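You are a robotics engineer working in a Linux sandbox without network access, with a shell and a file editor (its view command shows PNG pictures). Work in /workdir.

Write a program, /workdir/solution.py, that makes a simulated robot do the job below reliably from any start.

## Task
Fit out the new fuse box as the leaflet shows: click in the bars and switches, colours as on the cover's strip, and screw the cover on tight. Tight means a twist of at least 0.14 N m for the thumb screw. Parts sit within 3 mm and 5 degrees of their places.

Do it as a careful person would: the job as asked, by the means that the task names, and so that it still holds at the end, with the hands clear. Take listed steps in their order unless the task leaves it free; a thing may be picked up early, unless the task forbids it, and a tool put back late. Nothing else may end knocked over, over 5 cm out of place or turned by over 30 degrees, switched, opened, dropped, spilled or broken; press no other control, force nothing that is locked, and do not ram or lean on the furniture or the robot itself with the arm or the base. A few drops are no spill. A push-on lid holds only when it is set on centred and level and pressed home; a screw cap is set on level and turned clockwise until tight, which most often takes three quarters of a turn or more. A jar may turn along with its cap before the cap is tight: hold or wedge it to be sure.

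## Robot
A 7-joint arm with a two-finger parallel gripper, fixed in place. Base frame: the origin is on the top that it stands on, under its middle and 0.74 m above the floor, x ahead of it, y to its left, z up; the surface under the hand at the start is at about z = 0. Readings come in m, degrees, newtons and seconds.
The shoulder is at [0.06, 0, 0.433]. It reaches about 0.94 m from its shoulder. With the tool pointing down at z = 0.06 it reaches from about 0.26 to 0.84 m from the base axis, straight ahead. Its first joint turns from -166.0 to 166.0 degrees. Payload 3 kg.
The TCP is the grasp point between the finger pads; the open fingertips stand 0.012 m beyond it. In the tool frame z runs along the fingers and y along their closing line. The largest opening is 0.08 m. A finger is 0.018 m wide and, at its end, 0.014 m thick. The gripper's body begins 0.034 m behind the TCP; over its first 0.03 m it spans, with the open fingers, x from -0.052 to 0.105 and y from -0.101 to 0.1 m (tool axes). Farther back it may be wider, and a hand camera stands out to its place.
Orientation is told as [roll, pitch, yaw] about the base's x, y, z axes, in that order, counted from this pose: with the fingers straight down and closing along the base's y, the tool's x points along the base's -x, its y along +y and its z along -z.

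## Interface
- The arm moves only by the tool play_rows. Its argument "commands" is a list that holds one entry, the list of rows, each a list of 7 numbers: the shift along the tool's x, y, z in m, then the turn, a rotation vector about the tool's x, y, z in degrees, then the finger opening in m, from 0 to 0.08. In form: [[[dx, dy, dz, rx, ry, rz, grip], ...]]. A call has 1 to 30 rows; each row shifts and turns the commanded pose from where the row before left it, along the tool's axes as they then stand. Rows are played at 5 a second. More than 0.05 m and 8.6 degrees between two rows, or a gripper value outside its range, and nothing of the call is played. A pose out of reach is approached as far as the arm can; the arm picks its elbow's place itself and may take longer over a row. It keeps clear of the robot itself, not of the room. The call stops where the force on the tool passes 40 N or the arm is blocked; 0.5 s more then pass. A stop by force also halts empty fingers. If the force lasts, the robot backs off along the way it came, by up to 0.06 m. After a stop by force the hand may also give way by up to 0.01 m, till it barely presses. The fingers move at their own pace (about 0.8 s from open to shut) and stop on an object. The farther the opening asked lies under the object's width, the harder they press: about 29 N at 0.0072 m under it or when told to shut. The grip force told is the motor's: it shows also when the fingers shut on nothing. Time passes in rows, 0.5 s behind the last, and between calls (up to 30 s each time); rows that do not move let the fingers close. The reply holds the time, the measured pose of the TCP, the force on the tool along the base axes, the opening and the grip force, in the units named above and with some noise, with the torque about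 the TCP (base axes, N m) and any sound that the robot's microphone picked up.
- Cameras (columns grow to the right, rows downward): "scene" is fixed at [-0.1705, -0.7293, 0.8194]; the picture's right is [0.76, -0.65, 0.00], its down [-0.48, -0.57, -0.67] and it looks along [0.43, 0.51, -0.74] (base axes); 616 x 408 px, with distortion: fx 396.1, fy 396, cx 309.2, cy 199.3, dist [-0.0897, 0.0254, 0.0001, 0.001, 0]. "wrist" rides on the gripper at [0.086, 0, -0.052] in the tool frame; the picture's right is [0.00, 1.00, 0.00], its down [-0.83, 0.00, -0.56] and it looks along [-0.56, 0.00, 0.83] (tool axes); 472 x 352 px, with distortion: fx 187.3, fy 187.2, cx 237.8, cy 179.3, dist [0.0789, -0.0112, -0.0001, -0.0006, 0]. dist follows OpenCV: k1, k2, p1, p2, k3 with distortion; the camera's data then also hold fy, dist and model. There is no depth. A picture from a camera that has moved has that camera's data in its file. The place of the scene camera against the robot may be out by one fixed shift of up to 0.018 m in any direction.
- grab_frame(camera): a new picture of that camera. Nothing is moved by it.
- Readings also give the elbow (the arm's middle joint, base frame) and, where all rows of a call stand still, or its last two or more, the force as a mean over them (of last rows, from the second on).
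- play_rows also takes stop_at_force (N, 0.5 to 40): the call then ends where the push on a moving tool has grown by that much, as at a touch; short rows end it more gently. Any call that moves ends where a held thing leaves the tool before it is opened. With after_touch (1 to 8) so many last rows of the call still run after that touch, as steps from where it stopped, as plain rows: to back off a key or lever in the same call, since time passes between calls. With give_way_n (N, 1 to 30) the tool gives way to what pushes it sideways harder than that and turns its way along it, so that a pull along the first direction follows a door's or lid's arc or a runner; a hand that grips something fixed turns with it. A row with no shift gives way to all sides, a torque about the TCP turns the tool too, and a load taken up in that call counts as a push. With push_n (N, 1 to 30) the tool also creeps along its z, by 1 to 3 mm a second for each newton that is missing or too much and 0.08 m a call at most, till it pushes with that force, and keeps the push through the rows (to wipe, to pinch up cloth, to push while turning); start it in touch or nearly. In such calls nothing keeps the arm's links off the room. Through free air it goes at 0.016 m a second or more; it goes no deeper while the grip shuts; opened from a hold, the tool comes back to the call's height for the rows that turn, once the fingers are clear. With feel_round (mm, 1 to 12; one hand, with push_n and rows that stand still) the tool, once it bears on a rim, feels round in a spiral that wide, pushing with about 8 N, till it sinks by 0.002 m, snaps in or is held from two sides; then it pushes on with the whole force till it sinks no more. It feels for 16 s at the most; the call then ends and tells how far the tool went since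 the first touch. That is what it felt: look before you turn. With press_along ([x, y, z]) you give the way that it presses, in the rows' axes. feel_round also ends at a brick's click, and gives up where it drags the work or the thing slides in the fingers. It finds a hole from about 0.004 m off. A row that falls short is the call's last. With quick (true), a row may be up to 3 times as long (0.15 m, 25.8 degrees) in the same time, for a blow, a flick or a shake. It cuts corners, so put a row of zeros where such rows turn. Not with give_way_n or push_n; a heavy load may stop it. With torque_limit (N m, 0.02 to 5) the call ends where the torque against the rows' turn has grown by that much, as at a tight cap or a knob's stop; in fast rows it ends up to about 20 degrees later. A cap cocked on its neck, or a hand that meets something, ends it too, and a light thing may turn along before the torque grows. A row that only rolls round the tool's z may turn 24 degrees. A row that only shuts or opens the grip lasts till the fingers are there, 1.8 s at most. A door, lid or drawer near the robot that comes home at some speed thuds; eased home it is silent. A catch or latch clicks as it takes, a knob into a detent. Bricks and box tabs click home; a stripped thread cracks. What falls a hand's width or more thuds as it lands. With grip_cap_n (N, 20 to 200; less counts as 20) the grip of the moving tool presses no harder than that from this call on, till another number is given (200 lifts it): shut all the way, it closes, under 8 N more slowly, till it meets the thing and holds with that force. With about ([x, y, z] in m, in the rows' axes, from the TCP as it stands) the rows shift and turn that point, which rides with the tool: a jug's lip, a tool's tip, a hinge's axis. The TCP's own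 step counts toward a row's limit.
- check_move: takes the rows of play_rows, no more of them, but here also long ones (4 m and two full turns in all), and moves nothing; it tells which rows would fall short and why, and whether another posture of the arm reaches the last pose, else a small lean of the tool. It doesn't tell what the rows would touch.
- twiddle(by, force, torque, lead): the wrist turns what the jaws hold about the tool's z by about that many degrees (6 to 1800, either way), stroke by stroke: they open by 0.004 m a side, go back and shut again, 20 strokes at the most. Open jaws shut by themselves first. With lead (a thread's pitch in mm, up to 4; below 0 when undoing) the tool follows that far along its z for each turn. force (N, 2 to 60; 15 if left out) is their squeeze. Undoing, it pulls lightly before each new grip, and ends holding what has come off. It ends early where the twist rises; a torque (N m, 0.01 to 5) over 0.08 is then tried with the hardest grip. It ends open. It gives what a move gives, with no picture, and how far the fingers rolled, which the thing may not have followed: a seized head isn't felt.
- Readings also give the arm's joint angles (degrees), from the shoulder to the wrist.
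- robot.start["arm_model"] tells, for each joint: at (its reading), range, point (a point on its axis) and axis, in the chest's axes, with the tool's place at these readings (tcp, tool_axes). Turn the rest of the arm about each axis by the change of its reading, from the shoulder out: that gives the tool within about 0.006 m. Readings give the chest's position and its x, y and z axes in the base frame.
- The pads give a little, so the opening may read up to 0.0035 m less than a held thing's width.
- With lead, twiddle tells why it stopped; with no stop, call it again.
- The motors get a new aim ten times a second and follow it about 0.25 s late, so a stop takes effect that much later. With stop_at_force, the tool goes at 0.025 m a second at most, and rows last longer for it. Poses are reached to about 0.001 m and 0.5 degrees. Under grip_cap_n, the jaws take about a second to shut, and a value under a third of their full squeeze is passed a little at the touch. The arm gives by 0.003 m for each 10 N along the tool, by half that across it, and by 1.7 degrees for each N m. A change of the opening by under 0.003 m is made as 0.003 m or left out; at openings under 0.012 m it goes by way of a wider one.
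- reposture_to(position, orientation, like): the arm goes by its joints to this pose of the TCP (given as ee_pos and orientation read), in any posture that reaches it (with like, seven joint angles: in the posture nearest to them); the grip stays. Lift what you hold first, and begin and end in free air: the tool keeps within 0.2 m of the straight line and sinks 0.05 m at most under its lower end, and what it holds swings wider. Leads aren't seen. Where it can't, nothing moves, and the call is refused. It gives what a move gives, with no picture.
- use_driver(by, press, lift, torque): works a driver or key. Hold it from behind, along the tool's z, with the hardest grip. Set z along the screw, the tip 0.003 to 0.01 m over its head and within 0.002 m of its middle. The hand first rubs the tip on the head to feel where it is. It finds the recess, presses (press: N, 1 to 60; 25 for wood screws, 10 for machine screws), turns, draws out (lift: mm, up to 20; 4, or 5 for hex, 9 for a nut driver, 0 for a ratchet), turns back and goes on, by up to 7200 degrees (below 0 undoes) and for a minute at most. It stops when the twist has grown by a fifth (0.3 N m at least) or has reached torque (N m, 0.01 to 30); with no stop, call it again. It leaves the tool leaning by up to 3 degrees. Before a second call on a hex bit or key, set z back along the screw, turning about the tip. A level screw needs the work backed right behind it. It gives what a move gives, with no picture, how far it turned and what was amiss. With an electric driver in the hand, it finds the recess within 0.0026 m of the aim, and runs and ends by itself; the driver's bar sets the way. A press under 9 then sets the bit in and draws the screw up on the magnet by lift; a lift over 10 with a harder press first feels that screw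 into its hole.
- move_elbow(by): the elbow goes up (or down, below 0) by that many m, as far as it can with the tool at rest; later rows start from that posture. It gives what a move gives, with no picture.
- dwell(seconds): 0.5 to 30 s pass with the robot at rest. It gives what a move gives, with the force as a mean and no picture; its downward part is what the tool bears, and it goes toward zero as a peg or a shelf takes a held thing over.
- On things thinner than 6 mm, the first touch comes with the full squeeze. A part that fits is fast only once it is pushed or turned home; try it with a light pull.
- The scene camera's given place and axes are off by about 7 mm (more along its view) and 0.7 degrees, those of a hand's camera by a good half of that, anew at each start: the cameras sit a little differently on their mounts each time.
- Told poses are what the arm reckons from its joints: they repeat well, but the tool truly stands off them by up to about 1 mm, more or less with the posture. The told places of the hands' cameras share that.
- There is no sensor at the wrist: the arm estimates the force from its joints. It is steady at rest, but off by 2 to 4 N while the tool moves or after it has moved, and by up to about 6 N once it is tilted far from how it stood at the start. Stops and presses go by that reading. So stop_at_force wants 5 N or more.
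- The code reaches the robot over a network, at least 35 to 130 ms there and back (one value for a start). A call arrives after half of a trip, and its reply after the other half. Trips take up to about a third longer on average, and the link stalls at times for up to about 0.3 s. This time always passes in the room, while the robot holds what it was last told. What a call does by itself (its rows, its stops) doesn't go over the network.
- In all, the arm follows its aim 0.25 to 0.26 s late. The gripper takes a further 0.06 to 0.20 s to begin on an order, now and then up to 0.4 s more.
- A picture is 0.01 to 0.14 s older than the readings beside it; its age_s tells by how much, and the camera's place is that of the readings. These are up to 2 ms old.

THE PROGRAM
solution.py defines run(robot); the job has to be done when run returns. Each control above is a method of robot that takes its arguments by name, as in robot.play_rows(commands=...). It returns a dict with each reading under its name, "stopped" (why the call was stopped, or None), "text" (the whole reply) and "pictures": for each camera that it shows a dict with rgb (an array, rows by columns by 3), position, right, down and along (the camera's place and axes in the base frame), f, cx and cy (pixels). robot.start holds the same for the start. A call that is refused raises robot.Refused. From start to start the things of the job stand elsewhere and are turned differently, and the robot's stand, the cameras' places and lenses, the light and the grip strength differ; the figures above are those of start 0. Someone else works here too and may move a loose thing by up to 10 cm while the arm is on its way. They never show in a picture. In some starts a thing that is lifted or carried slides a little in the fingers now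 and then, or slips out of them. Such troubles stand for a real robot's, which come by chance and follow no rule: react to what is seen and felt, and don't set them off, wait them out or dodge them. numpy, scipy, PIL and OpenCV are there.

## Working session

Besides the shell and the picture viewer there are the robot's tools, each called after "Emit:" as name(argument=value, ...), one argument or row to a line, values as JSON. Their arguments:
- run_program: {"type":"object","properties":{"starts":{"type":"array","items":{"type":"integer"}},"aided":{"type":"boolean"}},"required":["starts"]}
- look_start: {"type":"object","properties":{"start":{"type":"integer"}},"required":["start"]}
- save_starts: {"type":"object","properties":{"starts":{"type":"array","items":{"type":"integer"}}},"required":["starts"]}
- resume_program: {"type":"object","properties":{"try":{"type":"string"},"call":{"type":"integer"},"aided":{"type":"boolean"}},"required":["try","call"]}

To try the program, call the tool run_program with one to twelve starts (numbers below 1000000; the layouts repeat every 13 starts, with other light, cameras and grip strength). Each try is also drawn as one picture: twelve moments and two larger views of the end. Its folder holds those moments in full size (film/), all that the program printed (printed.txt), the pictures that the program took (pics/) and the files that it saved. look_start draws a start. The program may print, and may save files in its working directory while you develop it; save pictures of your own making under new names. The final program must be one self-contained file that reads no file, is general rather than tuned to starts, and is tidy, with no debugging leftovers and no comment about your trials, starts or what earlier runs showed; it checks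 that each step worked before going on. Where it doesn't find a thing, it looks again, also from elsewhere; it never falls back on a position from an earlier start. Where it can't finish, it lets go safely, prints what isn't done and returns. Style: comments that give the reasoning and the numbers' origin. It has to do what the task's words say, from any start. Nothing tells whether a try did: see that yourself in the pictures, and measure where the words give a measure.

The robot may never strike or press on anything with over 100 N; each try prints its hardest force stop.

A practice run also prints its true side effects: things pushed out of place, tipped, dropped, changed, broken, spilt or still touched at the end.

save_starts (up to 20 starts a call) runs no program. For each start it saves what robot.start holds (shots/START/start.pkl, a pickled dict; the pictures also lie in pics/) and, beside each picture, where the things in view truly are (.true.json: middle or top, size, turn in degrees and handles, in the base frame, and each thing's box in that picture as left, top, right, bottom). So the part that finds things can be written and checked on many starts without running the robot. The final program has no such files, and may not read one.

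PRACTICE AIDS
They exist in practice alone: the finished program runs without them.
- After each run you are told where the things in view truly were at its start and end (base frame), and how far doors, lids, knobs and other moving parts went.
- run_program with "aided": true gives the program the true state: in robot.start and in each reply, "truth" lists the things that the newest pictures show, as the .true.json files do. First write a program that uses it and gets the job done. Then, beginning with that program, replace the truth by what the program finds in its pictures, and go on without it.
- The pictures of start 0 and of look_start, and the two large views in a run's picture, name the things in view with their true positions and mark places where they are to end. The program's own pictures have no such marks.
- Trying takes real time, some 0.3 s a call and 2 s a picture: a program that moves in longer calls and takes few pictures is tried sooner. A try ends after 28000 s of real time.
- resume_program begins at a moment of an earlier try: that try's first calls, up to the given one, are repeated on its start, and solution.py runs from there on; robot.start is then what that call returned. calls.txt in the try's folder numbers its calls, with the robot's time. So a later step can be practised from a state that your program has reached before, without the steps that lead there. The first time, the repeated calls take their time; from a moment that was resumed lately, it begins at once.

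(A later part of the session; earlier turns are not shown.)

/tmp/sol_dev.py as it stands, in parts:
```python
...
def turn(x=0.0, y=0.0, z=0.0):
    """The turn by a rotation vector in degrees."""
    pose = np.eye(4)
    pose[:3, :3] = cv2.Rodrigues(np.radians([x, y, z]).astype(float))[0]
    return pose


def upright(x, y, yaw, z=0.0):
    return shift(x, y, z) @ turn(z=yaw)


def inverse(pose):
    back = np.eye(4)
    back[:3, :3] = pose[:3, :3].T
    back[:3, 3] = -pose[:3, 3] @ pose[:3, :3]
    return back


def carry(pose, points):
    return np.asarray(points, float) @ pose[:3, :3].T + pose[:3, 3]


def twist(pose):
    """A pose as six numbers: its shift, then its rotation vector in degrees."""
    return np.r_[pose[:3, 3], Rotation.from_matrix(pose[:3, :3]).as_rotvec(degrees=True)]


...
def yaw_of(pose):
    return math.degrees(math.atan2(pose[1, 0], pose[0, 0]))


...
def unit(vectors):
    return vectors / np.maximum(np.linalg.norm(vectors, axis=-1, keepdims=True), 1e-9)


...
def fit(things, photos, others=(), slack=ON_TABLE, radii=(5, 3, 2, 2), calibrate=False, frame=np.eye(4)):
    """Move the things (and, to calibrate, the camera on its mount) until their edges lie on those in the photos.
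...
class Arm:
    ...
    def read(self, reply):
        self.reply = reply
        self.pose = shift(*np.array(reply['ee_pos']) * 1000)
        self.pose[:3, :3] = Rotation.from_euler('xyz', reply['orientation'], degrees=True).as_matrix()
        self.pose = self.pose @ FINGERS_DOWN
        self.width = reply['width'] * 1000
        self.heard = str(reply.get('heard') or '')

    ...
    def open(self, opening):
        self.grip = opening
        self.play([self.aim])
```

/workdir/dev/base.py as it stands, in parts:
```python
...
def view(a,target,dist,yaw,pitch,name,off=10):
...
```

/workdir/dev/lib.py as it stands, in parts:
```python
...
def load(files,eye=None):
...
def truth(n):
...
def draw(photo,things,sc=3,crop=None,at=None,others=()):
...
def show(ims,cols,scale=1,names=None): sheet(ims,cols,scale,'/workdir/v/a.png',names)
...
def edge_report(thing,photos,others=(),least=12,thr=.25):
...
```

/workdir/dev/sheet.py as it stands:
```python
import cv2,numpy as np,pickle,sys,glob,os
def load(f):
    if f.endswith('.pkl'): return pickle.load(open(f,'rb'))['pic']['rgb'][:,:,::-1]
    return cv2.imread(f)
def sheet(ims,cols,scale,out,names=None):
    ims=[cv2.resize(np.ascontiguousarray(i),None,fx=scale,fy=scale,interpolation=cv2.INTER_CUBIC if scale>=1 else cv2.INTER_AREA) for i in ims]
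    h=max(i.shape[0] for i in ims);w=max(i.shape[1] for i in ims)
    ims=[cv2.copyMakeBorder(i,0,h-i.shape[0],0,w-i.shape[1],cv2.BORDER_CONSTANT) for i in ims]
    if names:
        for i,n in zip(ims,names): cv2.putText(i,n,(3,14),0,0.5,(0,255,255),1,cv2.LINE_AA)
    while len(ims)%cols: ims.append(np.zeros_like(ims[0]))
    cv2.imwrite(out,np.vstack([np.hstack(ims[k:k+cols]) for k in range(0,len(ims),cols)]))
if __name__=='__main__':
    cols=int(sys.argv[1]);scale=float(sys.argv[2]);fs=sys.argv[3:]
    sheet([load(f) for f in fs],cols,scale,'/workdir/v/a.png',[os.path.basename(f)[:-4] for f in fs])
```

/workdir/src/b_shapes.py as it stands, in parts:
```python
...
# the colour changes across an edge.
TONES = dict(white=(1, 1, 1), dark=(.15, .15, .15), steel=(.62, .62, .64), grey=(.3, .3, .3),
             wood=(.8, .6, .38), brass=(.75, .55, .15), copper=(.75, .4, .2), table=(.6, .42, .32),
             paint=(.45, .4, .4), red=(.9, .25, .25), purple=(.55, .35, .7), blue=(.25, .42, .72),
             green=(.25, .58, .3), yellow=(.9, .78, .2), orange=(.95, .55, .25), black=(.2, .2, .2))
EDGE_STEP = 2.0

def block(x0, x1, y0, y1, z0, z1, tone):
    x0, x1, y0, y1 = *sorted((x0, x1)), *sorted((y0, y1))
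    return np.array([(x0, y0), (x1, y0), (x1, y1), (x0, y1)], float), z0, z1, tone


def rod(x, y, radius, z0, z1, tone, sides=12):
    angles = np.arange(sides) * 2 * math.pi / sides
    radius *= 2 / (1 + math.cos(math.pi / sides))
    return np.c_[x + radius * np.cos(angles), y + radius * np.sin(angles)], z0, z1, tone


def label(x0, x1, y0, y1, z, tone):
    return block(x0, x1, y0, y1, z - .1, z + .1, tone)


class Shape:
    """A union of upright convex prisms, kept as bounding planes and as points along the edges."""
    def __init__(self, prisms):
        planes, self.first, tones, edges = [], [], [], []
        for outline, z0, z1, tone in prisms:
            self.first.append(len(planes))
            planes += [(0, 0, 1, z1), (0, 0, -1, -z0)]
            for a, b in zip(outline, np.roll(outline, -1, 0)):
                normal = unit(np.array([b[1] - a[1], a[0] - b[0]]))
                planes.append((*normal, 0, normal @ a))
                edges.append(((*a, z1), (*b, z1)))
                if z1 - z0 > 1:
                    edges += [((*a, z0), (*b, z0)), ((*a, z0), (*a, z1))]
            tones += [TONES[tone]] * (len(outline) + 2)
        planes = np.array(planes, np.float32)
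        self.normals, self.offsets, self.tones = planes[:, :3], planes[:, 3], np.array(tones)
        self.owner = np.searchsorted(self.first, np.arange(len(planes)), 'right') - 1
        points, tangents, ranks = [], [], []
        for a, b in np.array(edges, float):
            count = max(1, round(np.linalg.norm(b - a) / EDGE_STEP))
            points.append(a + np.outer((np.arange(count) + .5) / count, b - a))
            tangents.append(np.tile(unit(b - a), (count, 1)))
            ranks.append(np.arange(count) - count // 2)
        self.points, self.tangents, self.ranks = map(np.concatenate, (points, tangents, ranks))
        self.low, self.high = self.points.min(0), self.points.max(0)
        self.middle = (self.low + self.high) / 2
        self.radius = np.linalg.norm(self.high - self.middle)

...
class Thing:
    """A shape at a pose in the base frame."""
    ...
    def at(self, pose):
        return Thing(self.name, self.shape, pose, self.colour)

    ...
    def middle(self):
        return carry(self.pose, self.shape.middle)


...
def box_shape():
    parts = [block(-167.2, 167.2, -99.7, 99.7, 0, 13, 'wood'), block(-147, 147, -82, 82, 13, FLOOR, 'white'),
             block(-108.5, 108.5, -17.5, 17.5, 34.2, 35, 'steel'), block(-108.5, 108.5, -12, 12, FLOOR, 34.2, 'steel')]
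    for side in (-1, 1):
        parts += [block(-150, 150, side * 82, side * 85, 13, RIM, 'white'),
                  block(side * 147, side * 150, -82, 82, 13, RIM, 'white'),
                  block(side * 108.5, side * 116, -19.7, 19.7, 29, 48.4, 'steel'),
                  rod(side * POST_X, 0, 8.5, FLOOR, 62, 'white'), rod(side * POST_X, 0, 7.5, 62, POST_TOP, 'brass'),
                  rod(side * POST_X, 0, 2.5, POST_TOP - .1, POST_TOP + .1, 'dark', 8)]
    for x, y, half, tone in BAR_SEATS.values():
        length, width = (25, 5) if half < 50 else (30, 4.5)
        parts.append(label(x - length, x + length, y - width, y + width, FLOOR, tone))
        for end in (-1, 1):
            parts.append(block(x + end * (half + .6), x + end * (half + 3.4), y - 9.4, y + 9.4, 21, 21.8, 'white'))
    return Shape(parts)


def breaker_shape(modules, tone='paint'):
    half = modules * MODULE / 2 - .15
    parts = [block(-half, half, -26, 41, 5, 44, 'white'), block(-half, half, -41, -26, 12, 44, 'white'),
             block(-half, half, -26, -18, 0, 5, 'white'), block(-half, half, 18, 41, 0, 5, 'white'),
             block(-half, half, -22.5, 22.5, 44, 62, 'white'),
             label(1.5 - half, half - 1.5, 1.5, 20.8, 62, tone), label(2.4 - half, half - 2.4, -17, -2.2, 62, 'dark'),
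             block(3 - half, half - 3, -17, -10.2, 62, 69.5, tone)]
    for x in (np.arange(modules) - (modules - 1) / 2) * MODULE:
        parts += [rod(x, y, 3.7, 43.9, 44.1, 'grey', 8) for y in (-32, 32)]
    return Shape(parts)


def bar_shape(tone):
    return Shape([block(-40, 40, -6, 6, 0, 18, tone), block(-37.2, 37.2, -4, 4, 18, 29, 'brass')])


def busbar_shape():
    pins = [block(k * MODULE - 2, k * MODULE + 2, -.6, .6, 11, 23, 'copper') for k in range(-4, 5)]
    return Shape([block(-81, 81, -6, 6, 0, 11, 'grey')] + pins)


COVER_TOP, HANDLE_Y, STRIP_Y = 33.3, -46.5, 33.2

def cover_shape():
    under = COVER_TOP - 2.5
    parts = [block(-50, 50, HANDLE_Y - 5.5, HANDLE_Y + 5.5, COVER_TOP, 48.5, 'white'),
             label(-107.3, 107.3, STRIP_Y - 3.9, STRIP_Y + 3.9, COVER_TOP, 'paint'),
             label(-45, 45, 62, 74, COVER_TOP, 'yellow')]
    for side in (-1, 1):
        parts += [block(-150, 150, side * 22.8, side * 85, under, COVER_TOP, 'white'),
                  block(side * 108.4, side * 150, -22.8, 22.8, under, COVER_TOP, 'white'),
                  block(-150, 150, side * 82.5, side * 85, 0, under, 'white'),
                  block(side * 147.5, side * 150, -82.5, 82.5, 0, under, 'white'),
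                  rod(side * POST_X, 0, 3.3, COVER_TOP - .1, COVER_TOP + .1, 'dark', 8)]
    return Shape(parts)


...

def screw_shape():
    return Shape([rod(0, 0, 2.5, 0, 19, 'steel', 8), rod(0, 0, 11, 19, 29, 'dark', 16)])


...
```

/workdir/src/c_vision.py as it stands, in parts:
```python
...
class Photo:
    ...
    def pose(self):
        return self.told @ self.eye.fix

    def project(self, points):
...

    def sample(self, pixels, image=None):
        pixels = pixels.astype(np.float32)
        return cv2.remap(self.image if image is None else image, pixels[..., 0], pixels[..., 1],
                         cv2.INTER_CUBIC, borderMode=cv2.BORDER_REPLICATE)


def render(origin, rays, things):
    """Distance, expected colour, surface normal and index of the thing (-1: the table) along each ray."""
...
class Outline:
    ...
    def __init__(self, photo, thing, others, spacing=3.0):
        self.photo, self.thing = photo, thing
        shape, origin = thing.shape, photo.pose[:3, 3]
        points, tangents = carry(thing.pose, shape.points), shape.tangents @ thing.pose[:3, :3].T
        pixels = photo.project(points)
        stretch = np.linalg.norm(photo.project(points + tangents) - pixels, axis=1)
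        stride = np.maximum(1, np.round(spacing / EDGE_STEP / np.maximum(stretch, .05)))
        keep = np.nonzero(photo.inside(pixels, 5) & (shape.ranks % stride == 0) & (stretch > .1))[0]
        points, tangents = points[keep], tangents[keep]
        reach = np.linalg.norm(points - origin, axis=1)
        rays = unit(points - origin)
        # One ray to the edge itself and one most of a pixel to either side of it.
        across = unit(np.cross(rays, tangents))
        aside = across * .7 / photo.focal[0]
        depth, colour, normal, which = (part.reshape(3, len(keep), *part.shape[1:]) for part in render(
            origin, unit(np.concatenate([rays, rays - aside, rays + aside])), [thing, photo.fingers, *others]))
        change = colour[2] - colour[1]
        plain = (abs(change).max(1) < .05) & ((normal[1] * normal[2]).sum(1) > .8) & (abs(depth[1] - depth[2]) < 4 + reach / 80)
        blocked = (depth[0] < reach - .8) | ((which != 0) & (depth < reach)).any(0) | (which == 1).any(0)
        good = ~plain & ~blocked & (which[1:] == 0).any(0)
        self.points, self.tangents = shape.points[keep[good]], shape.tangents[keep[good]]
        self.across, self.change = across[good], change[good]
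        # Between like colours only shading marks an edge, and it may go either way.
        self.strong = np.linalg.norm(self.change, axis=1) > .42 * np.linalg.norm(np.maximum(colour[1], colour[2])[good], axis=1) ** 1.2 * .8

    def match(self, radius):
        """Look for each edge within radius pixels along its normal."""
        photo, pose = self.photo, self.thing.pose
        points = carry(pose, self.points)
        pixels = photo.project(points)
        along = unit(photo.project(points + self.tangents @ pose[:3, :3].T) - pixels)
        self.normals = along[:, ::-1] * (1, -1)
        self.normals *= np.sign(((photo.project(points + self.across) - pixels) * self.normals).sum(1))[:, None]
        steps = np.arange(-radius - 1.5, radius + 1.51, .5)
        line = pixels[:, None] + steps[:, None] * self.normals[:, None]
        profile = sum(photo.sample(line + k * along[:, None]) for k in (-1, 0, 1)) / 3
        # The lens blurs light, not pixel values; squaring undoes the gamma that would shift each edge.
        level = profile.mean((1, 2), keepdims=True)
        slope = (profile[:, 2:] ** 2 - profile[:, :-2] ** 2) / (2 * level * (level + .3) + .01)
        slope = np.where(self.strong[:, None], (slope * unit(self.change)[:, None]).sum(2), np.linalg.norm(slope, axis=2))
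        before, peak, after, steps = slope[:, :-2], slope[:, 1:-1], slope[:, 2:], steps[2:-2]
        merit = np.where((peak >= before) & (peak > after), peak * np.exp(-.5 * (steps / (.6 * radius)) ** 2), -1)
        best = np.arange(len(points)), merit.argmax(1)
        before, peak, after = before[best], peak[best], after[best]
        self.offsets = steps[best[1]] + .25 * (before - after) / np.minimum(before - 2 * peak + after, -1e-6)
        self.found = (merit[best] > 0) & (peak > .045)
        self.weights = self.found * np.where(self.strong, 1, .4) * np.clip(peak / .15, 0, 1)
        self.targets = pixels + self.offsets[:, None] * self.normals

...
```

View /workdir/v/a.png

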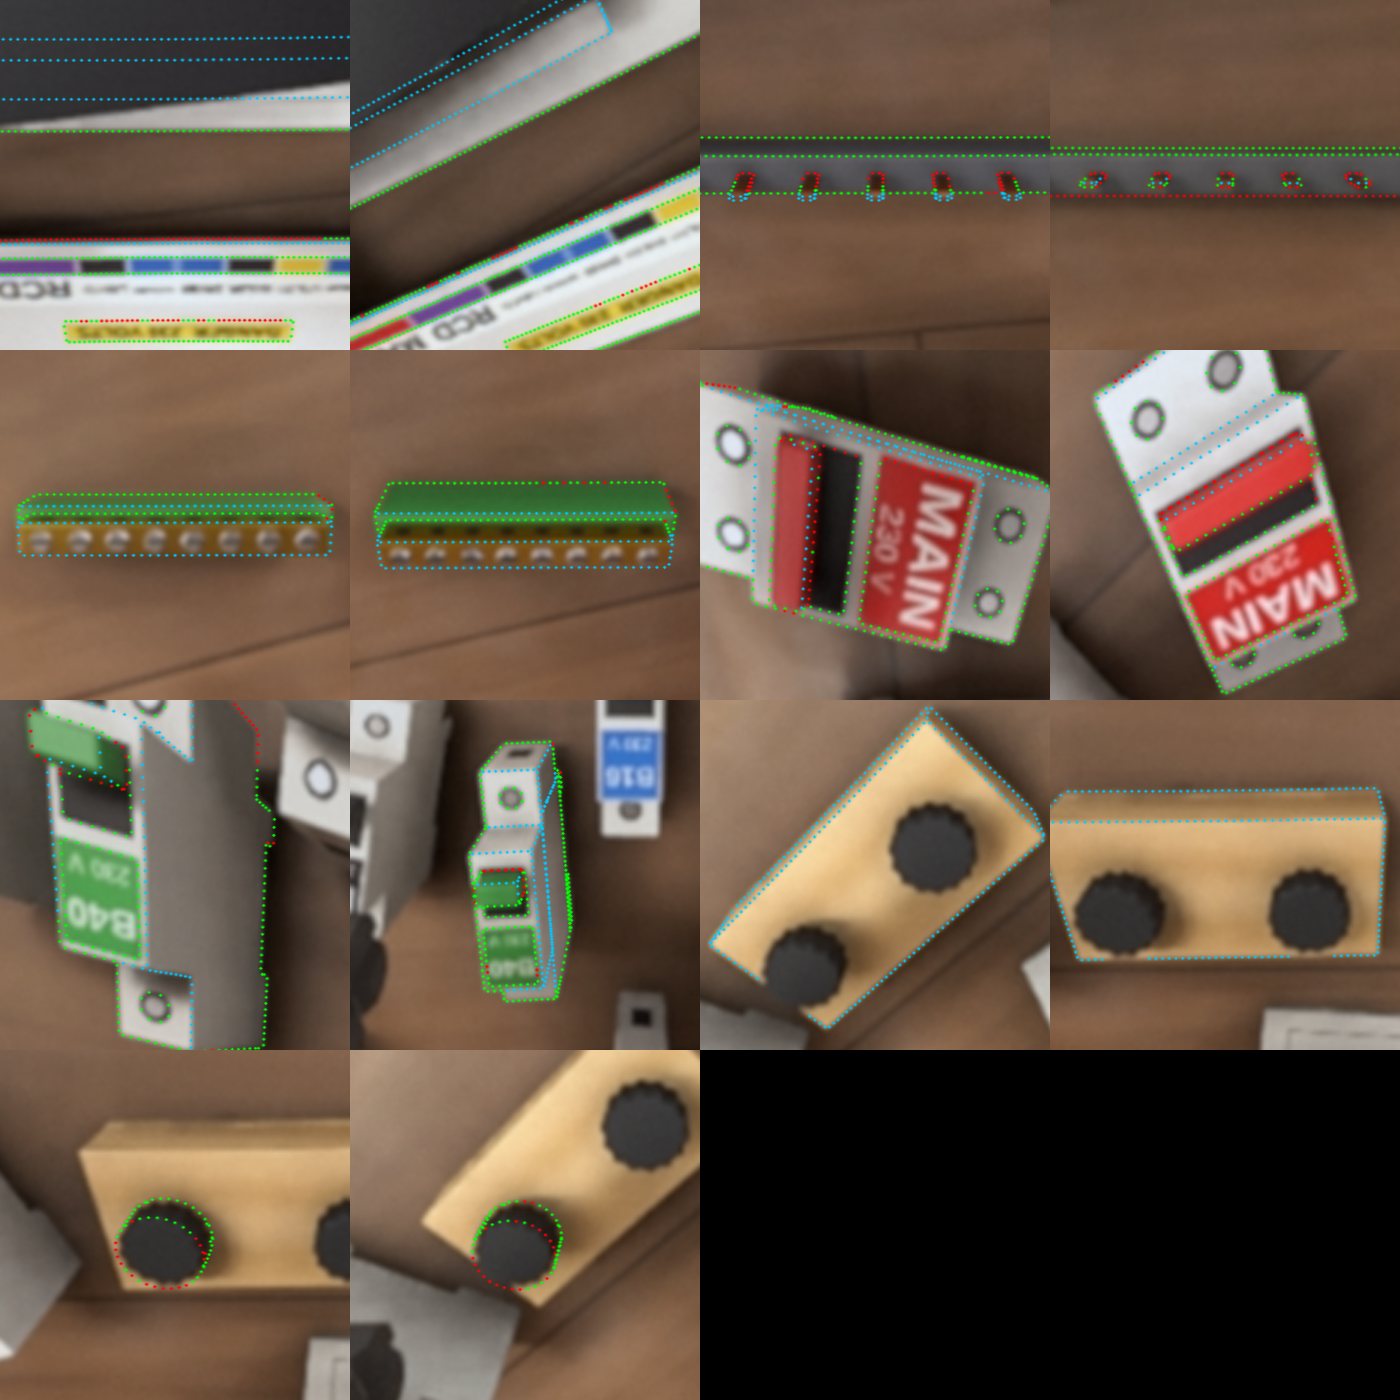

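```bash
cd /workdir && python3 - <<'E'
s=open('src/b_shapes.py').read()
s=s.replace("under = COVER_TOP - 2.5","under = COVER_TOP - 2").replace("side * 22.8","side * 23.4").replace("side * 108.4","side * 109").replace("-22.8, 22.8","-23.4, 23.4")
s=s.replace("HANDLE_Y, STRIP_Y = 33.3, -46.5","HANDLE_Y, STRIP_Y = 33.3, -46.0").replace("HANDLE_Y - 5.5, HANDLE_Y + 5.5, COVER_TOP, 48.5","HANDLE_Y - 5, HANDLE_Y + 5, COVER_TOP, 49").replace("label(-45, 45, 62, 74","label(-45, 45, 62.5, 73.7")
s=s.replace("-26, 41, 5, 44","-26, 41, 5.7, 44").replace("-26, -18, 0, 5,","-26, -18, 0, 5.7,").replace("18, 41, 0, 5,","18, 41, 0, 5.7,").replace("-41, -26, 12, 44","-41, -26, 11.3, 44").replace("half - 2.4, -17, -2.2","half - 2.4, -17.9, -2.2").replace("label(1.5 - half, half - 1.5, 1.5, 20.8","label(1.2 - half, half - 1.2, 1.5, 20.9")
s=s.replace("block(-37.2, 37.2, -4, 4, 18, 29,","block(-37.2, 37.2, -4, 4, 18, 28.3,").replace("rod(0, 0, 11, 19, 29,","rod(0, 0, 10.7, 19, 29,").replace("99.7, 0, 13, 'wood')","99.7, 0, 13, 'board')").replace("wood=(.8, .6, .38),","wood=(.8, .6, .38), board=(.7, .5, .3),")
s+='''# The plate that the arm stands on overhangs the table; behind it stands a mast.
STAND = Thing('stand', Shape([block(-210, 140, -130, 230, 70, 100, 'dark'), rod(0, 0, 110, 0, 70, 'steel'),
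                              rod(60, 0, 75, 100, 400, 'white'), rod(-170, 180, 30, 100, 900, 'dark')]), np.eye(4))


'''
open('src/b_shapes.py','w').write(s)
E
cd dev && cat > t2.py <<'E'
from lib import *
import collections
acc=collections.defaultdict(list);names={v:k for k,v in TONES.items()};out={}
for n in range(13,25):
    ph=load(sorted(glob.glob(f'/workdir/runs/010_start{n}/[rf]*.pkl')));T=truth(n);T0=[t.pose for t in T];t0=time.time()
    fit(T[:2],ph,T[2:]+[STAND],radii=(7,5,3,2),calibrate=True);f1=twist(ph[0].eye.fix)
    q,c=fit(T,ph,[STAND],radii=(3,2,2,2),calibrate=True)
    d=np.array([twist(inverse(a)@t.pose) for a,t in zip(T0,T)])
    print(n,f1,twist(ph[0].eye.fix),'rms',np.sqrt((d[:,[0,1,2,5]]**2).mean(0)),'q',q[:5],q[5:15].min().round(2),round(time.time()-t0,1))
    out[n]=(ph[0].eye.fix,[t.pose for t in T])
    per=collections.defaultdict(list)
    for p in ph:
        X,Y=np.meshgrid(np.arange(5,467,2.),np.arange(5,347,2.));n2=cv2.undistortPoints(np.stack([X,Y],-1).reshape(-1,1,2),np.array([[p.focal[0],0,p.centre[0]],[0,p.focal[1],p.centre[1]],[0,0,1]]),p.lens).reshape(-1,2)
        rays=unit(np.c_[n2,np.ones(len(n2))])@p.pose[:3,:3].T
        dep,col,nor,wh=render(p.pose[:3,3],rays,T+[STAND,p.fingers]);obs=p.image[Y.astype(int),X.astype(int)].reshape(-1,3)
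        P=p.pose[:3,3]+rays*dep[:,None]
        base=col/(.7+.3*nor[:,2:].clip(0))
        for k,v in TONES.items():
            for top in (1,0):
                m=(abs(base-v).max(1)<1e-3)&((nor[:,2]>.5)==top)&(wh<len(T))
                if k=='table': m&=np.linalg.norm(P-T[0].middle,axis=1)<250
                if m.sum()>3: per[k,top].append(np.median(obs[m],0))
    for k,v in per.items(): acc[k].append(np.median(v,0))
pickle.dump(out,open('fits010.pkl','wb'))
for k,v in sorted(acc.items()): print(k,np.median(v,0),np.std(v,0))
E
python3 t2.py
```

```text
13 [-3.69 -1.39 -0.15 -0.38 -0.11  0.27] [-4.21 -1.14 -0.17 -0.35 -0.13  0.35] rms [0.65 0.63 0.24 1.73] q [0.91 0.97 0.54 0.89 0.83] 0.74 1.8
14 [-0.56  0.35  9.94 -0.05  0.59 -0.18] [-0.3   0.85  9.89  0.02  0.6  -0.24] rms [0.88 1.62 0.3  2.06] q [0.9  0.97 0.44 0.75 0.86] 0.78 1.6
15 [ 3.46  0.99  2.22  0.23 -0.42  0.17] [ 4.07  1.83  1.35  0.29 -0.27  0.01] rms [1.06 0.9  0.46 3.3 ] q [0.86 0.93 0.58 0.76 0.87] 0.81 1.6
16 [ 2.24 -1.9  -8.28 -0.15 -0.16  0.28] [ 1.98 -1.51 -7.84 -0.09 -0.18  0.32] rms [1.84 1.22 0.36 3.79] q [0.84 0.97 0.47 0.7  0.81] 0.68 1.7
17 [ 1.03 -2.74 -3.96 -0.1  -0.14  0.03] [ 0.73 -2.4  -3.79 -0.05 -0.19  0.11] rms [0.65 0.72 0.32 2.78] q [0.86 0.97 0.5  0.78 0.75] 0.74 1.7
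18 [-0.28 -1.09 -8.82 -0.19  0.39 -0.1 ] [-0.07 -0.7  -8.74 -0.14  0.36 -0.11] rms [0.64 0.94 0.28 2.9 ] q [0.89 0.99 0.42 0.66 0.79] 0.75 1.7
19 [ 4.08  1.33 -1.56 -0.23  0.39 -0.41] [ 4.38  2.08 -1.52 -0.14  0.35 -0.43] rms [1.7  2.8  0.37 3.59] q [0.88 0.96 0.41 0.67 0.73] 0.69 1.7
20 [ 0.34 -1.22 -1.53 -0.43  0.04 -0.47] [ 0.26 -0.65 -1.63 -0.36  0.04 -0.45] rms [0.57 0.51 0.28 0.93] q [0.85 0.98 0.57 0.73 0.88] 0.77 1.6
21 [ 3.91 -1.57  5.82 -0.14  0.26  0.12] [ 4.27 -1.89  5.67 -0.19  0.22  0.13] rms [1.01 1.08 0.36 1.81] q [0.8  0.96 0.44 0.67 0.79] 0.82 1.7
22 [ 2.6   1.34  4.6  -0.27  0.27 -0.32] [ 2.3   1.9   4.8  -0.2   0.27 -0.28] rms [1.03 0.65 0.3  4.26] q [0.86 0.98 0.45 0.77 0.84] 0.74 1.5
23 [-1.64 -1.37  3.64  0.45 -0.32  0.01] [-2.17 -1.2   3.66  0.45 -0.42  0.14] rms [1.14 1.36 0.31 3.21] q [0.83 0.96 0.42 0.79 0.77] 0.69 1.6
24 [-1.32 -0.43 -1.73  0.07  0.63  0.22] [-1.24 -0.38 -1.84  0.07  0.6   0.22] rms [0.79 0.61 0.26 2.14] q [0.89 0.98 0.58 0.94 0.95] 0.68 1.6
('black', 0) [0.27 0.25 0.24] [0.04 0.04 0.04]
('black', 1) [0.53 0.52 0.51] [0.06 0.07 0.07]
('blue', 0) [0.21 0.3  0.5 ] [0.03 0.04 0.06]
('blue', 1) [0.53 0.64 0.82] [0.06 0.06 0.07]
('board', 0) [0.38 0.27 0.17] [0.05 0.03 0.02]
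('board', 1) [0.41 0.31 0.2 ] [0.07 0.06 0.05]
('brass', 0) [0.33 0.34 0.19] [0.11 0.06 0.04]
('brass', 1) [0.5  0.41 0.25] [0.07 0.06 0.03]
('copper', 0) [0.3  0.24 0.22] [0.03 0.04 0.04]
('copper', 1) [0.42 0.33 0.26] [0.05 0.03 0.03]
('dark', 0) [0.31 0.23 0.15] [0.06 0.04 0.03]
('dark', 1) [0.31 0.26 0.25] [0.04 0.03 0.03]
('green', 0) [0.27 0.41 0.22] [0.05 0.04 0.03]
('green', 1) [0.57 0.75 0.57] [0.07 0.06 0.07]
('grey', 0) [0.32 0.28 0.26] [0.03 0.03 0.03]
('grey', 1) [0.39 0.37 0.38] [0.05 0.04 0.04]
('orange', 0) [0.73 0.47 0.28] [0.1  0.08 0.05]
('orange', 1) [0.91 0.63 0.39] [0.08 0.05 0.04]
('paint', 1) [0.55 0.47 0.56] [0.11 0.07 0.09]
('purple', 0) [0.42 0.3  0.53] [0.03 0.03 0.05]
('purple', 1) [0.66 0.53 0.82] [0.04 0.04 0.04]
('red', 0) [0.49 0.22 0.2 ] [0.1  0.06 0.05]
('red', 1) [1.01 0.53 0.51] [0.02 0.07 0.08]
('steel', 0) [0.44 0.44 0.45] [0.04 0.04 0.04]
('steel', 1) [0.73 0.75 0.76] [0.09 0.09 0.08]
('table', 1) [0.49 0.38 0.3 ] [0.04 0.03 0.03]
('white', 0) [0.64 0.61 0.59] [0.07 0.06 0.07]
('white', 1) [0.91 0.9  0.89] [0.05 0.04 0.04]
('wood', 0) [0.57 0.45 0.31] [0.06 0.04 0.03]
('wood', 1) [0.75 0.61 0.44] [0.05 0.04 0.03]
('yellow', 0) [0.83 0.71 0.34] [0.09 0.08 0.06]
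('yellow', 1) [0.93 0.81 0.38] [0.04 0.04 0.03]
```

```bash
cd /workdir && python3 - <<'E'
s=open('src/b_shapes.py').read()
a=s.index('TONES = dict');b=s.index('EDGE_STEP')
s=s[:a]+'''TONES = dict(white=(1, 1, 1), dark=(.22, .21, .21), steel=(.72, .73, .75), grey=(.36, .35, .36),
             wood=(.85, .68, .47), board=(.55, .4, .24), brass=(.68, .52, .2), copper=(.55, .35, .22),
             table=(.54, .42, .33), paint=(.55, .5, .5), red=(.95, .35, .33), purple=(.62, .45, .8),
             blue=(.33, .48, .78), green=(.33, .6, .33), yellow=(.98, .85, .35), orange=(.98, .65, .38),
             black=(.3, .3, .3))
'''+s[b:]
open('src/b_shapes.py','w').write(s)
s=open('src/c_vision.py').read()
a=s.index("        self.across, self.change =");b=s.index("    def match(")
s=s[:a]+'''        # Shadows change brightness more than hue, so the hue's share of a change counts for more.
        self.across, self.change = across[good], (change - .7 * change.mean(1, keepdims=True))[good]
        # Between like colours only shading marks an edge, and it may go either way.
        tones = colour / (.7 + .3 * normal[..., 2:].clip(0))
        self.strong = (np.linalg.norm([tones[2] - tones[1], change], axis=2).min(0) > .27 * tones[1:].mean((0, 2)) + .05)[good]

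'''+s[b:]
open('src/c_vision.py','w').write(s)
E
cd dev && cat > t3.py <<'E'
from lib import *
F=pickle.load(open('fits010.pkl','rb'))
ph=load(sorted(glob.glob(f'/workdir/runs/010_start14/[rf]*.pkl')));ph[0].eye.fix=F[14][0]
best=[]
for lean in (45,50,55,60,65,70):
    t=Thing('leaflet',Shape([block(-212,212,0,300,-1,0,'white')]),upright(530,-55,-87.3)@turn(x=lean))
    q=fit([t],ph,slack=(30,30,1,.1,8,8),radii=(12,10,8,6,4,3,2,2));print(lean,q,t.pose[:3,3],yaw_of(t.pose),np.degrees(np.arcsin(t.pose[2,1])));best.append((q[0][0],t))
t=max(best,key=lambda x:x[0])[1]
edge_report(t,ph,thr=.1)
show([draw(p,[t],1.5) for p in ph if p.name in('ring1','ring2','far1','far2','far3','ring3')],2)
E
python3 t3.py
```

```text
45 (array([0.7]), array([825.])) [534.36 -59.79   1.2 ] -86.99324802923452 48.665561858907985
50 (array([0.71]), array([847.])) [534.36 -58.94   1.08] -87.0236271302076 56.389624050590605
55 (array([0.82]), array([858.])) [533.55 -56.74   2.53] -86.76307655127636 60.37790024781386
60 (array([0.82]), array([858.])) [533.54 -56.61   2.59] -86.72122560178606 60.356429521730135
65 (array([0.83]), array([856.])) [533.52 -56.39   2.74] -86.69810965894106 60.326339335957705
70 (array([0.85]), array([856.])) [533.22 -55.95   3.43] -86.65451454839513 60.147009453151774
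bias toward dark px -0.032
[0. 0. 0.] t [1. 0. 0.] n 644 S move [ 0.   -0.68 -0.81] fit 0.77
[  0. 300.   0.] t [-1.  0.  0.] n 73 S move [0.   1.04 0.61] fit 0.51
[-212.  150.    0.] t [ 0. -1.  0.] n 324 S move [ 0.42  0.   -0.01] fit 0.52
[212. 150.   0.] t [0. 1. 0.] n 269 S move [-3.02  0.    3.03] fit 0.51
```

View /workdir/v/a.png

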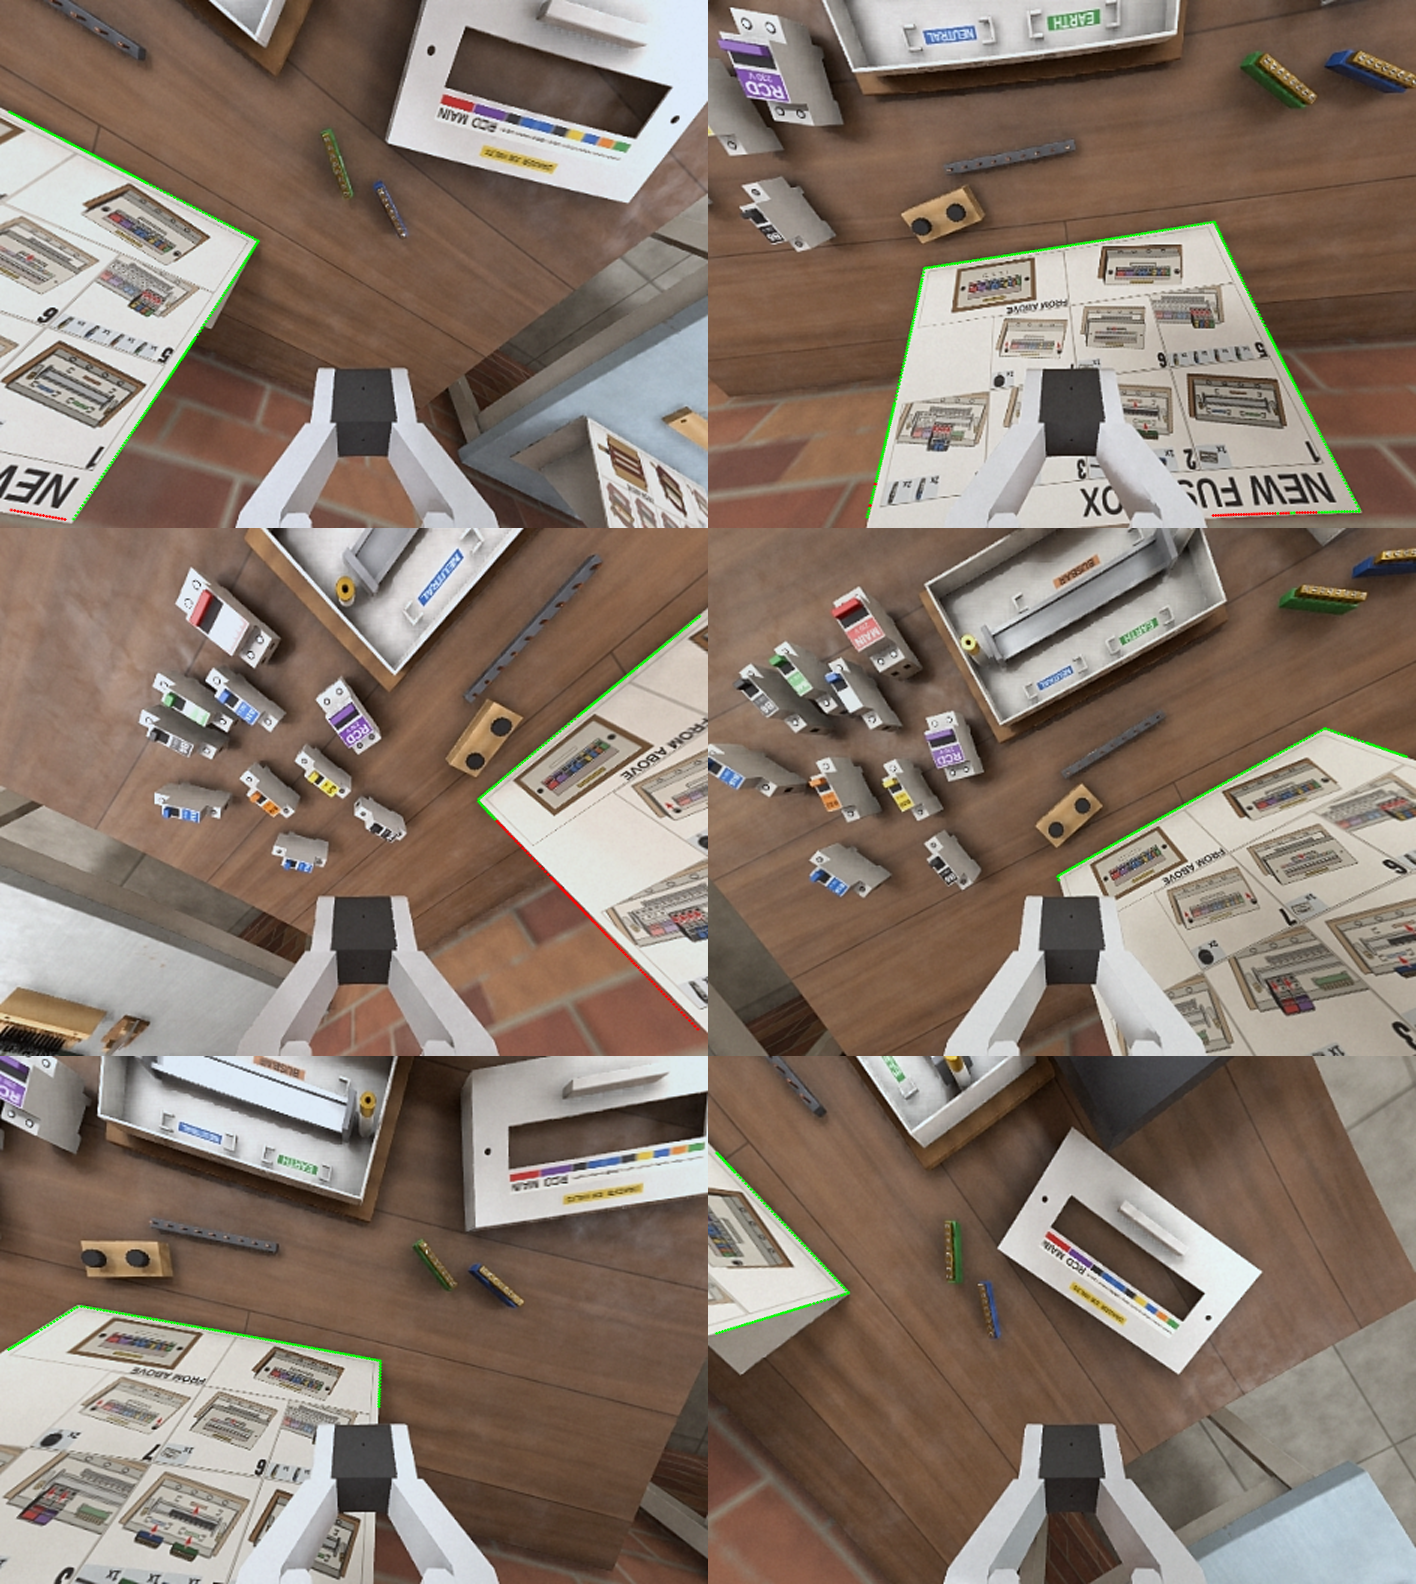

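```bash
cd /workdir && python3 - <<'E'
s=open('src/b_shapes.py').read()
s=s.replace('''def screw_shape():''','''def leaflet_shape():
    return Shape([block(-210, 210, 3, 305, -3, 0, 'white')])


def screw_shape():''')
open('src/b_shapes.py','w').write(s)
s=open('src/c_vision.py').read()
s+='''def shade(rgb):
    """Colours as brightness and two hue numbers, weighted so that a shadow changes them little."""
    level = rgb.mean(-1).clip(0) + .15
    return np.stack([.4 * np.log(level), (rgb[..., 0] - rgb[..., 1]) / level, (rgb[..., 1] - rgb[..., 2]) / level], -1)


def affinity(rgb, tone):
    """1 for the tone, 0 for the table's colour and for others as far from it."""
    wanted = shade(np.array(TONES[tone]) * .9)
    return (1.2 - np.linalg.norm(shade(rgb) - wanted, axis=-1)
            / np.linalg.norm(shade(np.array(TONES['table']) * .9) - wanted)).clip(0, 1)


def likeness(thing, photos, others):
    """Correlation between the thing as drawn, with a rim of its surroundings, and the photos."""
    cell = max(1.5, thing.shape.radius / 28)
    steps = np.arange(-thing.shape.radius - 4 * cell, thing.shape.radius + 4 * cell, cell)
    sums = np.zeros(3)
    for photo in photos:
        origin = photo.pose[:3, 3]
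        right = unit(np.cross(thing.middle - origin, photo.pose[:3, 1]))
        points = thing.middle + steps[:, None, None] * unit(np.cross(thing.middle - origin, right)) + steps[:, None] * right
        pixels = photo.project(points)
        inside = photo.inside(pixels)
        if inside.mean() < .2:
            continue
        _, colour, _, which = render(origin, unit(points - origin).reshape(-1, 3), [thing, photo.fingers, *others])
        which = which.reshape(inside.shape)
        used = (cv2.dilate(np.uint8(which == 0), np.ones((7, 7))) > 0) & inside & (which != 1)
        if used.sum() > 50:
            drawn = cv2.GaussianBlur(colour.reshape(points.shape), (0, 0), 1)
            a, b = (shade(image[used]) for image in (drawn, photo.sample(pixels)))
            a, b = a - a.mean(0), b - b.mean(0)
            sums += (a * b).sum(), (a * a).sum(), (b * b).sum() + used.sum() * .03 ** 2
    return sums[0] / math.sqrt(sums[1] * sums[2] + 1e-9)


def sweep(model, tone, photos, others, centre, reach, most):
    """The likeliest poses of a model, turned about z and shifted by up to reach from centre.

    The photos are laid flat at the model's height and compared with its view from above."""
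    size = model.shape.high - model.shape.low
    cell, level = float(np.clip(np.sqrt(size[0] * size[1]) / 22, 3, 9)), model.middle[2] * 1.4
    half = math.ceil((model.shape.radius + np.linalg.norm(model.middle[:2])) / cell) + 4
    side = cv2.getOptimalDFTSize(2 * (math.ceil(reach / cell) + half))
    steps = (np.arange(side) - side // 2) * cell
    grid = np.stack([*np.meshgrid(centre[0] + steps, centre[1] + steps), np.full((side, side), level)], -1)
    maps = np.zeros((3, side, side), np.float32)
    for photo in photos:
        pixels = photo.project(grid)
        free = photo.sample(pixels, photo.free_of(others)) * photo.inside(pixels) > .5
        value = affinity(photo.sample(pixels, cv2.GaussianBlur(photo.image, (0, 0), cell / 5)), tone)
        maps += free * np.array([np.ones_like(value), value, value * value])
    # Every spot counts alike, however many photos show it; what none shows counts as bare table.
    mean, square = maps[1:] / np.maximum(maps[0], 1)
    patch = np.stack([*np.meshgrid(*[np.arange(-half, half + 1) * cell] * 2), np.full((2 * half + 1,) * 2, level)], -1)
    above = np.array([0, 0, 3000.])
    _, colour, _, which = render(above, unit(patch - above).reshape(-1, 3), [model])
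    drawn = cv2.GaussianBlur(affinity(colour * .9, tone).reshape(patch.shape[:2]).astype(np.float32), (0, 0), .7)
    rim = cv2.dilate(np.float32(which == 0).reshape(drawn.shape), np.ones((7, 7)))
    best, best_yaw = np.full(mean.shape, -1.0), np.zeros(mean.shape)
    for yaw in range(0, 360, 8):
        spin = cv2.getRotationMatrix2D((half, half), -yaw, 1)
        weight, pattern = (cv2.warpAffine(image, spin, drawn.shape) for image in (rim, drawn))
        weight /= weight.sum()
        pattern -= (pattern * weight).sum()
        spread = cv2.filter2D(square, -1, weight) - cv2.filter2D(mean, -1, weight) ** 2
        score = cv2.filter2D(mean, -1, pattern * weight) / np.sqrt((spread.clip(0) + .01) * (pattern ** 2 * weight).sum())
        best_yaw[score > best] = yaw
        best = np.maximum(best, score)
    peaks = (best == cv2.dilate(best, np.ones((5, 5)))) & (np.linalg.norm(grid[..., :2] - centre[:2], axis=-1) < reach)
    rows, columns = np.nonzero(peaks)
    order = np.argsort(-best[peaks])[:most]
    return [(best[r, c], upright(*grid[r, c, :2], best_yaw[r, c]) @ model.pose) for r, c in zip(rows[order], columns[order])]


'''
s=s.replace('''    def sample(self''','''    def free_of(self, things):
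        """A mask of the pixels that neither the fingers nor these things cover."""
        mask = np.ones(self.image.shape[:2], np.float32)
        for thing in (self.fingers, *things):
            for corners in thing.shape.corners:
                points = carry(thing.pose, corners)
                ahead = carry(inverse(self.pose), points)[:, 2] > 5
                if ahead.sum() > 2:
                    pixels = self.project(points[ahead]).clip(-3000, 3000)
                    cv2.fillConvexPoly(mask, cv2.convexHull(np.round(pixels).astype(np.int32)), 0)
        return mask

    def sample(self''')
open('src/c_vision.py','w').write(s)
s=open('src/b_shapes.py').read()
s=s.replace("planes, self.first, tones, edges = [], [], [], []","planes, self.first, self.corners, tones, edges = [], [], [], [], []")
s=s.replace("            planes += [(0, 0, 1, z1), (0, 0, -1, -z0)]\n","            self.corners.append(np.array([(*corner, z) for corner in outline for z in (z0, z1)]))\n            planes += [(0, 0, 1, z1), (0, 0, -1, -z0)]\n")
open('src/b_shapes.py','w').write(s)
E
cd dev && cat > t4.py <<'E'
from lib import *
F=pickle.load(open('fits010.pkl','rb'))
def err(pose,t,sym): return np.linalg.norm((pose-t.pose)[:2,3]),abs((yaw_of(pose)-yaw_of(t.pose)+sym/2)%sym-sym/2)
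rack=Shape([block(-45,45,-22,22,0,22,'wood'),rod(-25,0,10.7,27,37,'dark'),rod(25,0,10.7,27,37,'dark')])
for n in map(int,sys.argv[1:]):
    ph=load(sorted(glob.glob(f'/workdir/runs/010_start{n}/ring*.pkl')));T=truth(n);print('--',n)
    for nm,shape,tone,most,sel,sym in [('box',box_shape(),'white',6,[T[0]],180),('cover',cover_shape(),'white',6,[T[1]],180),('bus',busbar_shape(),'grey',5,[T[2]],180),('earth',bar_shape('green'),'green',4,[T[3]],180),('neutral',bar_shape('blue'),'blue',4,[T[4]],180),('wide',breaker_shape(2),'white',12,T[5:7],180),('narrow',breaker_shape(1),'white',30,T[7:15],180),('rack',rack,'wood',4,[T[15]],180)]:
        t0=time.time();big=nm in('box','cover')
        if not big: ph[0].eye.fix=F[n][0]
        c=sweep(Thing(nm,shape,np.eye(4)),tone,ph,[STAND]+([] if big else T[:2]),(400,0),800,most)
        o=[]
        for t in sel:
            e=[err(p,t,sym) for _,p in c];k=int(np.argmin([a+b/2 for a,b in e]));o.append(f'#{k} {c[k][0]:.2f} {e[k][0]:.0f}mm {e[k][1]:.0f}d')
        print(nm,f'{time.time()-t0:.1f}s',' | '.join(o))
E
python3 t4.py 13 15 19 24
```

```text
-- 13
box 0.3s #0 0.78 3mm 0d
cover 0.7s #0 0.87 3mm 0d
bus 2.5s #0 0.66 3mm 2d
earth 1.7s #0 0.48 430mm 35d
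neutral 1.7s #1 0.48 431mm 12d
wide 1.9s #2 0.53 110mm 86d | #2 0.53 41mm 90d
narrow 2.0s #0 0.56 1mm 3d | #10 0.53 31mm 55d | #15 0.50 57mm 6d | #16 0.50 31mm 51d | #29 0.46 2mm 1d | #7 0.53 3mm 3d | #0 0.56 101mm 20d | #24 0.48 4mm 1d
rack 1.8s #0 0.73 1mm 1d
-- 15
box 0.3s #0 0.76 2mm 0d
cover 0.7s #2 0.47 43mm 50d
bus 2.5s #4 0.63 537mm 23d
earth 1.7s #0 0.33 72mm 6d
neutral 1.7s #1 0.48 344mm 90d
wide 1.9s #10 0.44 88mm 21d | #10 0.44 110mm 7d
narrow 2.0s #21 0.45 261mm 66d | #25 0.43 106mm 74d | #25 0.43 262mm 66d | #25 0.43 43mm 88d | #25 0.43 146mm 80d | #25 0.43 130mm 61d | #25 0.43 141mm 85d | #25 0.43 46mm 78d
rack 1.8s #0 0.66 1mm 0d
-- 19
box 0.3s #0 0.78 5mm 0d
cover 0.7s #0 0.74 7mm 1d
bus 2.4s #0 0.67 2mm 0d
earth 1.7s #1 0.36 212mm 74d
neutral 1.7s #2 0.44 529mm 14d
wide 1.9s #9 0.48 240mm 63d | #2 0.52 96mm 11d
narrow 1.9s #18 0.47 4mm 0d | #23 0.45 64mm 28d | #14 0.48 6mm 1d | #23 0.45 7mm 1d | #20 0.46 87mm 11d | #14 0.48 163mm 10d | #27 0.44 6mm 5d | #4 0.53 4mm 2d
rack 1.8s #0 0.72 3mm 1d
-- 24
box 0.3s #0 0.72 8mm 1d
cover 0.7s #0 0.57 9mm 4d
bus 2.5s #0 0.70 3mm 1d
earth 1.7s #0 0.34 71mm 3d
neutral 1.7s #3 0.45 703mm 17d
wide 2.0s #5 0.49 126mm 48d | #5 0.49 15mm 20d
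narrow 1.9s #12 0.48 129mm 22d | #23 0.45 3mm 3d | #28 0.44 51mm 14d | #17 0.46 30mm 41d | #12 0.48 7mm 3d | #28 0.44 6mm 0d | #7 0.50 105mm 59d | #29 0.44 5mm 0d
rack 1.8s #0 0.52 2mm 1d
```

```bash
cd /workdir && python3 - <<'E'
s=open('src/c_vision.py').read()
a=s.index('def sweep(')
s=s[:a]+'''def square_grid(centre, count, cell, z):
    steps = np.arange(-count, count + 1) * cell
    x, y = np.meshgrid(centre[0] + steps, centre[1] + steps)
    return np.stack([x, y, np.full_like(x, z)], -1)


class Finder:
    """Looks for a model at every turn about z: photos are laid flat at its height and correlated with it as drawn."""

    def __init__(self, model, tone, photos, others, yaws):
        self.model, self.tone, self.yaws = model, tone, yaws
        points = carry(model.pose, model.shape.points)
        self.level = min(.7 * points[:, 2].max(), 45) if points[:, 2].max() < 100 else 0
        self.extent = np.linalg.norm(points[points[:, 2] < 100, :2], axis=1).max() + 20
        self.cell = float(np.clip(self.extent / 22, 3, 9))
        self.layers = [(photo, photo.free_of(others), affinity(cv2.GaussianBlur(photo.image, (0, 0), self.cell / 5), tone))
                       for photo in photos]

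    def peaks(self, centre, reach):
        """Scores and poses of the best matches within reach of centre."""
        half, span = math.ceil(self.extent / self.cell) + 2, math.ceil(reach / self.cell)
        grid, patch = (square_grid(centre, count, self.cell, self.level) for count in (half + span, half))
        views = []
        for photo, mask, value in self.layers:
            pixels = photo.project(grid)
            free = np.float32(photo.sample(pixels, mask) * photo.inside(pixels) > .5)
            origin = photo.pose[:3, 3]
            views.append((free.mean() * -unit(grid[0, 0] / 2 + grid[-1, -1] / 2 - origin)[2], origin, free,
                          free * photo.sample(pixels, value)))
        views = [view for view in sorted(views, key=lambda view: -view[0])[:3] if view[0] > .08]
        # A tile of one even colour holds nothing.
        if not any((cv2.blur(value, (5, 5))[half:-half, half:-half] > .3).any() for *_, value in views):
            return []

        def slide(image, kernel):
            return cv2.matchTemplate(image, kernel, cv2.TM_CCORR)

        best, best_yaw = np.zeros((2, 2 * span + 1, 2 * span + 1))
        for yaw in self.yaws:
            thing = self.model.at(upright(*centre[:2], yaw) @ self.model.pose)
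            joint = seen_spread = drawn_spread = whole = 0
            for _, origin, free, value in views:
                _, colour, _, which = render(origin, unit(patch - origin).reshape(-1, 3), [thing])
                drawn = cv2.GaussianBlur(np.float32(affinity(colour * .9, self.tone)).reshape(patch.shape[:2]), (0, 0), .7)
                rim = cv2.dilate(np.float32(which == 0).reshape(drawn.shape), np.ones((7, 7)))
                count = slide(free, rim) + 1e-3
                seen, wanted = slide(value, rim), slide(free, drawn * rim)
                joint += slide(value, drawn * rim) - seen * wanted / count
                seen_spread += slide(value * value, rim) - seen * seen / count + .01 * count
                drawn_spread += slide(free, drawn * drawn * rim) - wanted * wanted / count
                whole = max(whole, drawn[rim > 0].var() * rim.sum())
            # The added share of one whole view keeps a glimpse of a corner from scoring high.
            score = joint / np.sqrt(seen_spread.clip(1e-3) * (drawn_spread.clip(0) + .3 * whole + 1e-3))
            best_yaw[score > best] = yaw
            best = np.maximum(best, score)
        rows, columns = np.nonzero((best == cv2.dilate(best, np.ones((5, 5)))) & (best > .3))
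        return [(best[r, c], upright(*grid[r + half, c + half, :2], best_yaw[r, c]) @ self.model.pose)
                for r, c in zip(rows, columns)]

    def search(self, centre, reach):
        """The same over a wide area, tile by tile, since the view of a thing changes with its place."""
        tile = min(reach, 1.4 * self.extent)
        steps = np.arange(-round(reach / tile / 2 - .01), round(reach / tile / 2 - .01) + 1) * 2 * tile
        found = [peak for x in steps for y in steps if math.hypot(x, y) < reach + tile
                 for peak in self.peaks((centre[0] + x, centre[1] + y), tile)]
        return sorted(found, key=lambda peak: -peak[0])


'''
open('src/c_vision.py','w').write(s)
E
cd dev && python3 - <<'E'
s=open('t4.py').read()
s=s.replace("c=sweep(Thing(nm,shape,np.eye(4)),tone,ph,[STAND]+([] if big else T[:2]),(400,0),800,most)","c=Finder(Thing(nm,shape,np.eye(4)),tone,ph,[STAND]+([] if big else T[:2]),range(0,180,9)).search((400,0),700)")
open('t4.py','w').write(s)
E
python3 t4.py 13 15 19 24
```

```text
-- 13Traceback (most recent call last):
  File "/workdir/dev/t4.py", line 10, in <module>
    c=Finder(Thing(nm,shape,np.eye(4)),tone,ph,[STAND]+([] if big else T[:2]),range(0,180,9)).search((400,0),700)
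  File "/tmp/sol_dev.py", line 574, in search
    for peak in self.peaks((centre[0] + x, centre[1] + y), tile)]
                ~~~~~~~~~~^^^^^^^^^^^^^^^^^^^^^^^^^^^^^^^^^^^^^^
  File "/tmp/sol_dev.py", line 556, in peaks
    seen, wanted = slide(value, rim), slide(free, drawn * rim)
                   ~~~~~^^^^^^^^^^^^
  File "/tmp/sol_dev.py", line 545, in slide
    return cv2.matchTemplate(image, kernel, cv2.TM_CCORR)
           ~~~~~~~~~~~~~~~~~^^^^^^^^^^^^^^^^^^^^^^^^^^^^^
cv2.error: OpenCV(4.12.0) /io/opencv/modules/imgproc/src/templmatch.cpp:1168: error: (-215:Assertion failed) (depth == CV_8U || depth == CV_32F) && type == _templ.type() && _img.dims() <= 2 in function 'matchTemplate'
```

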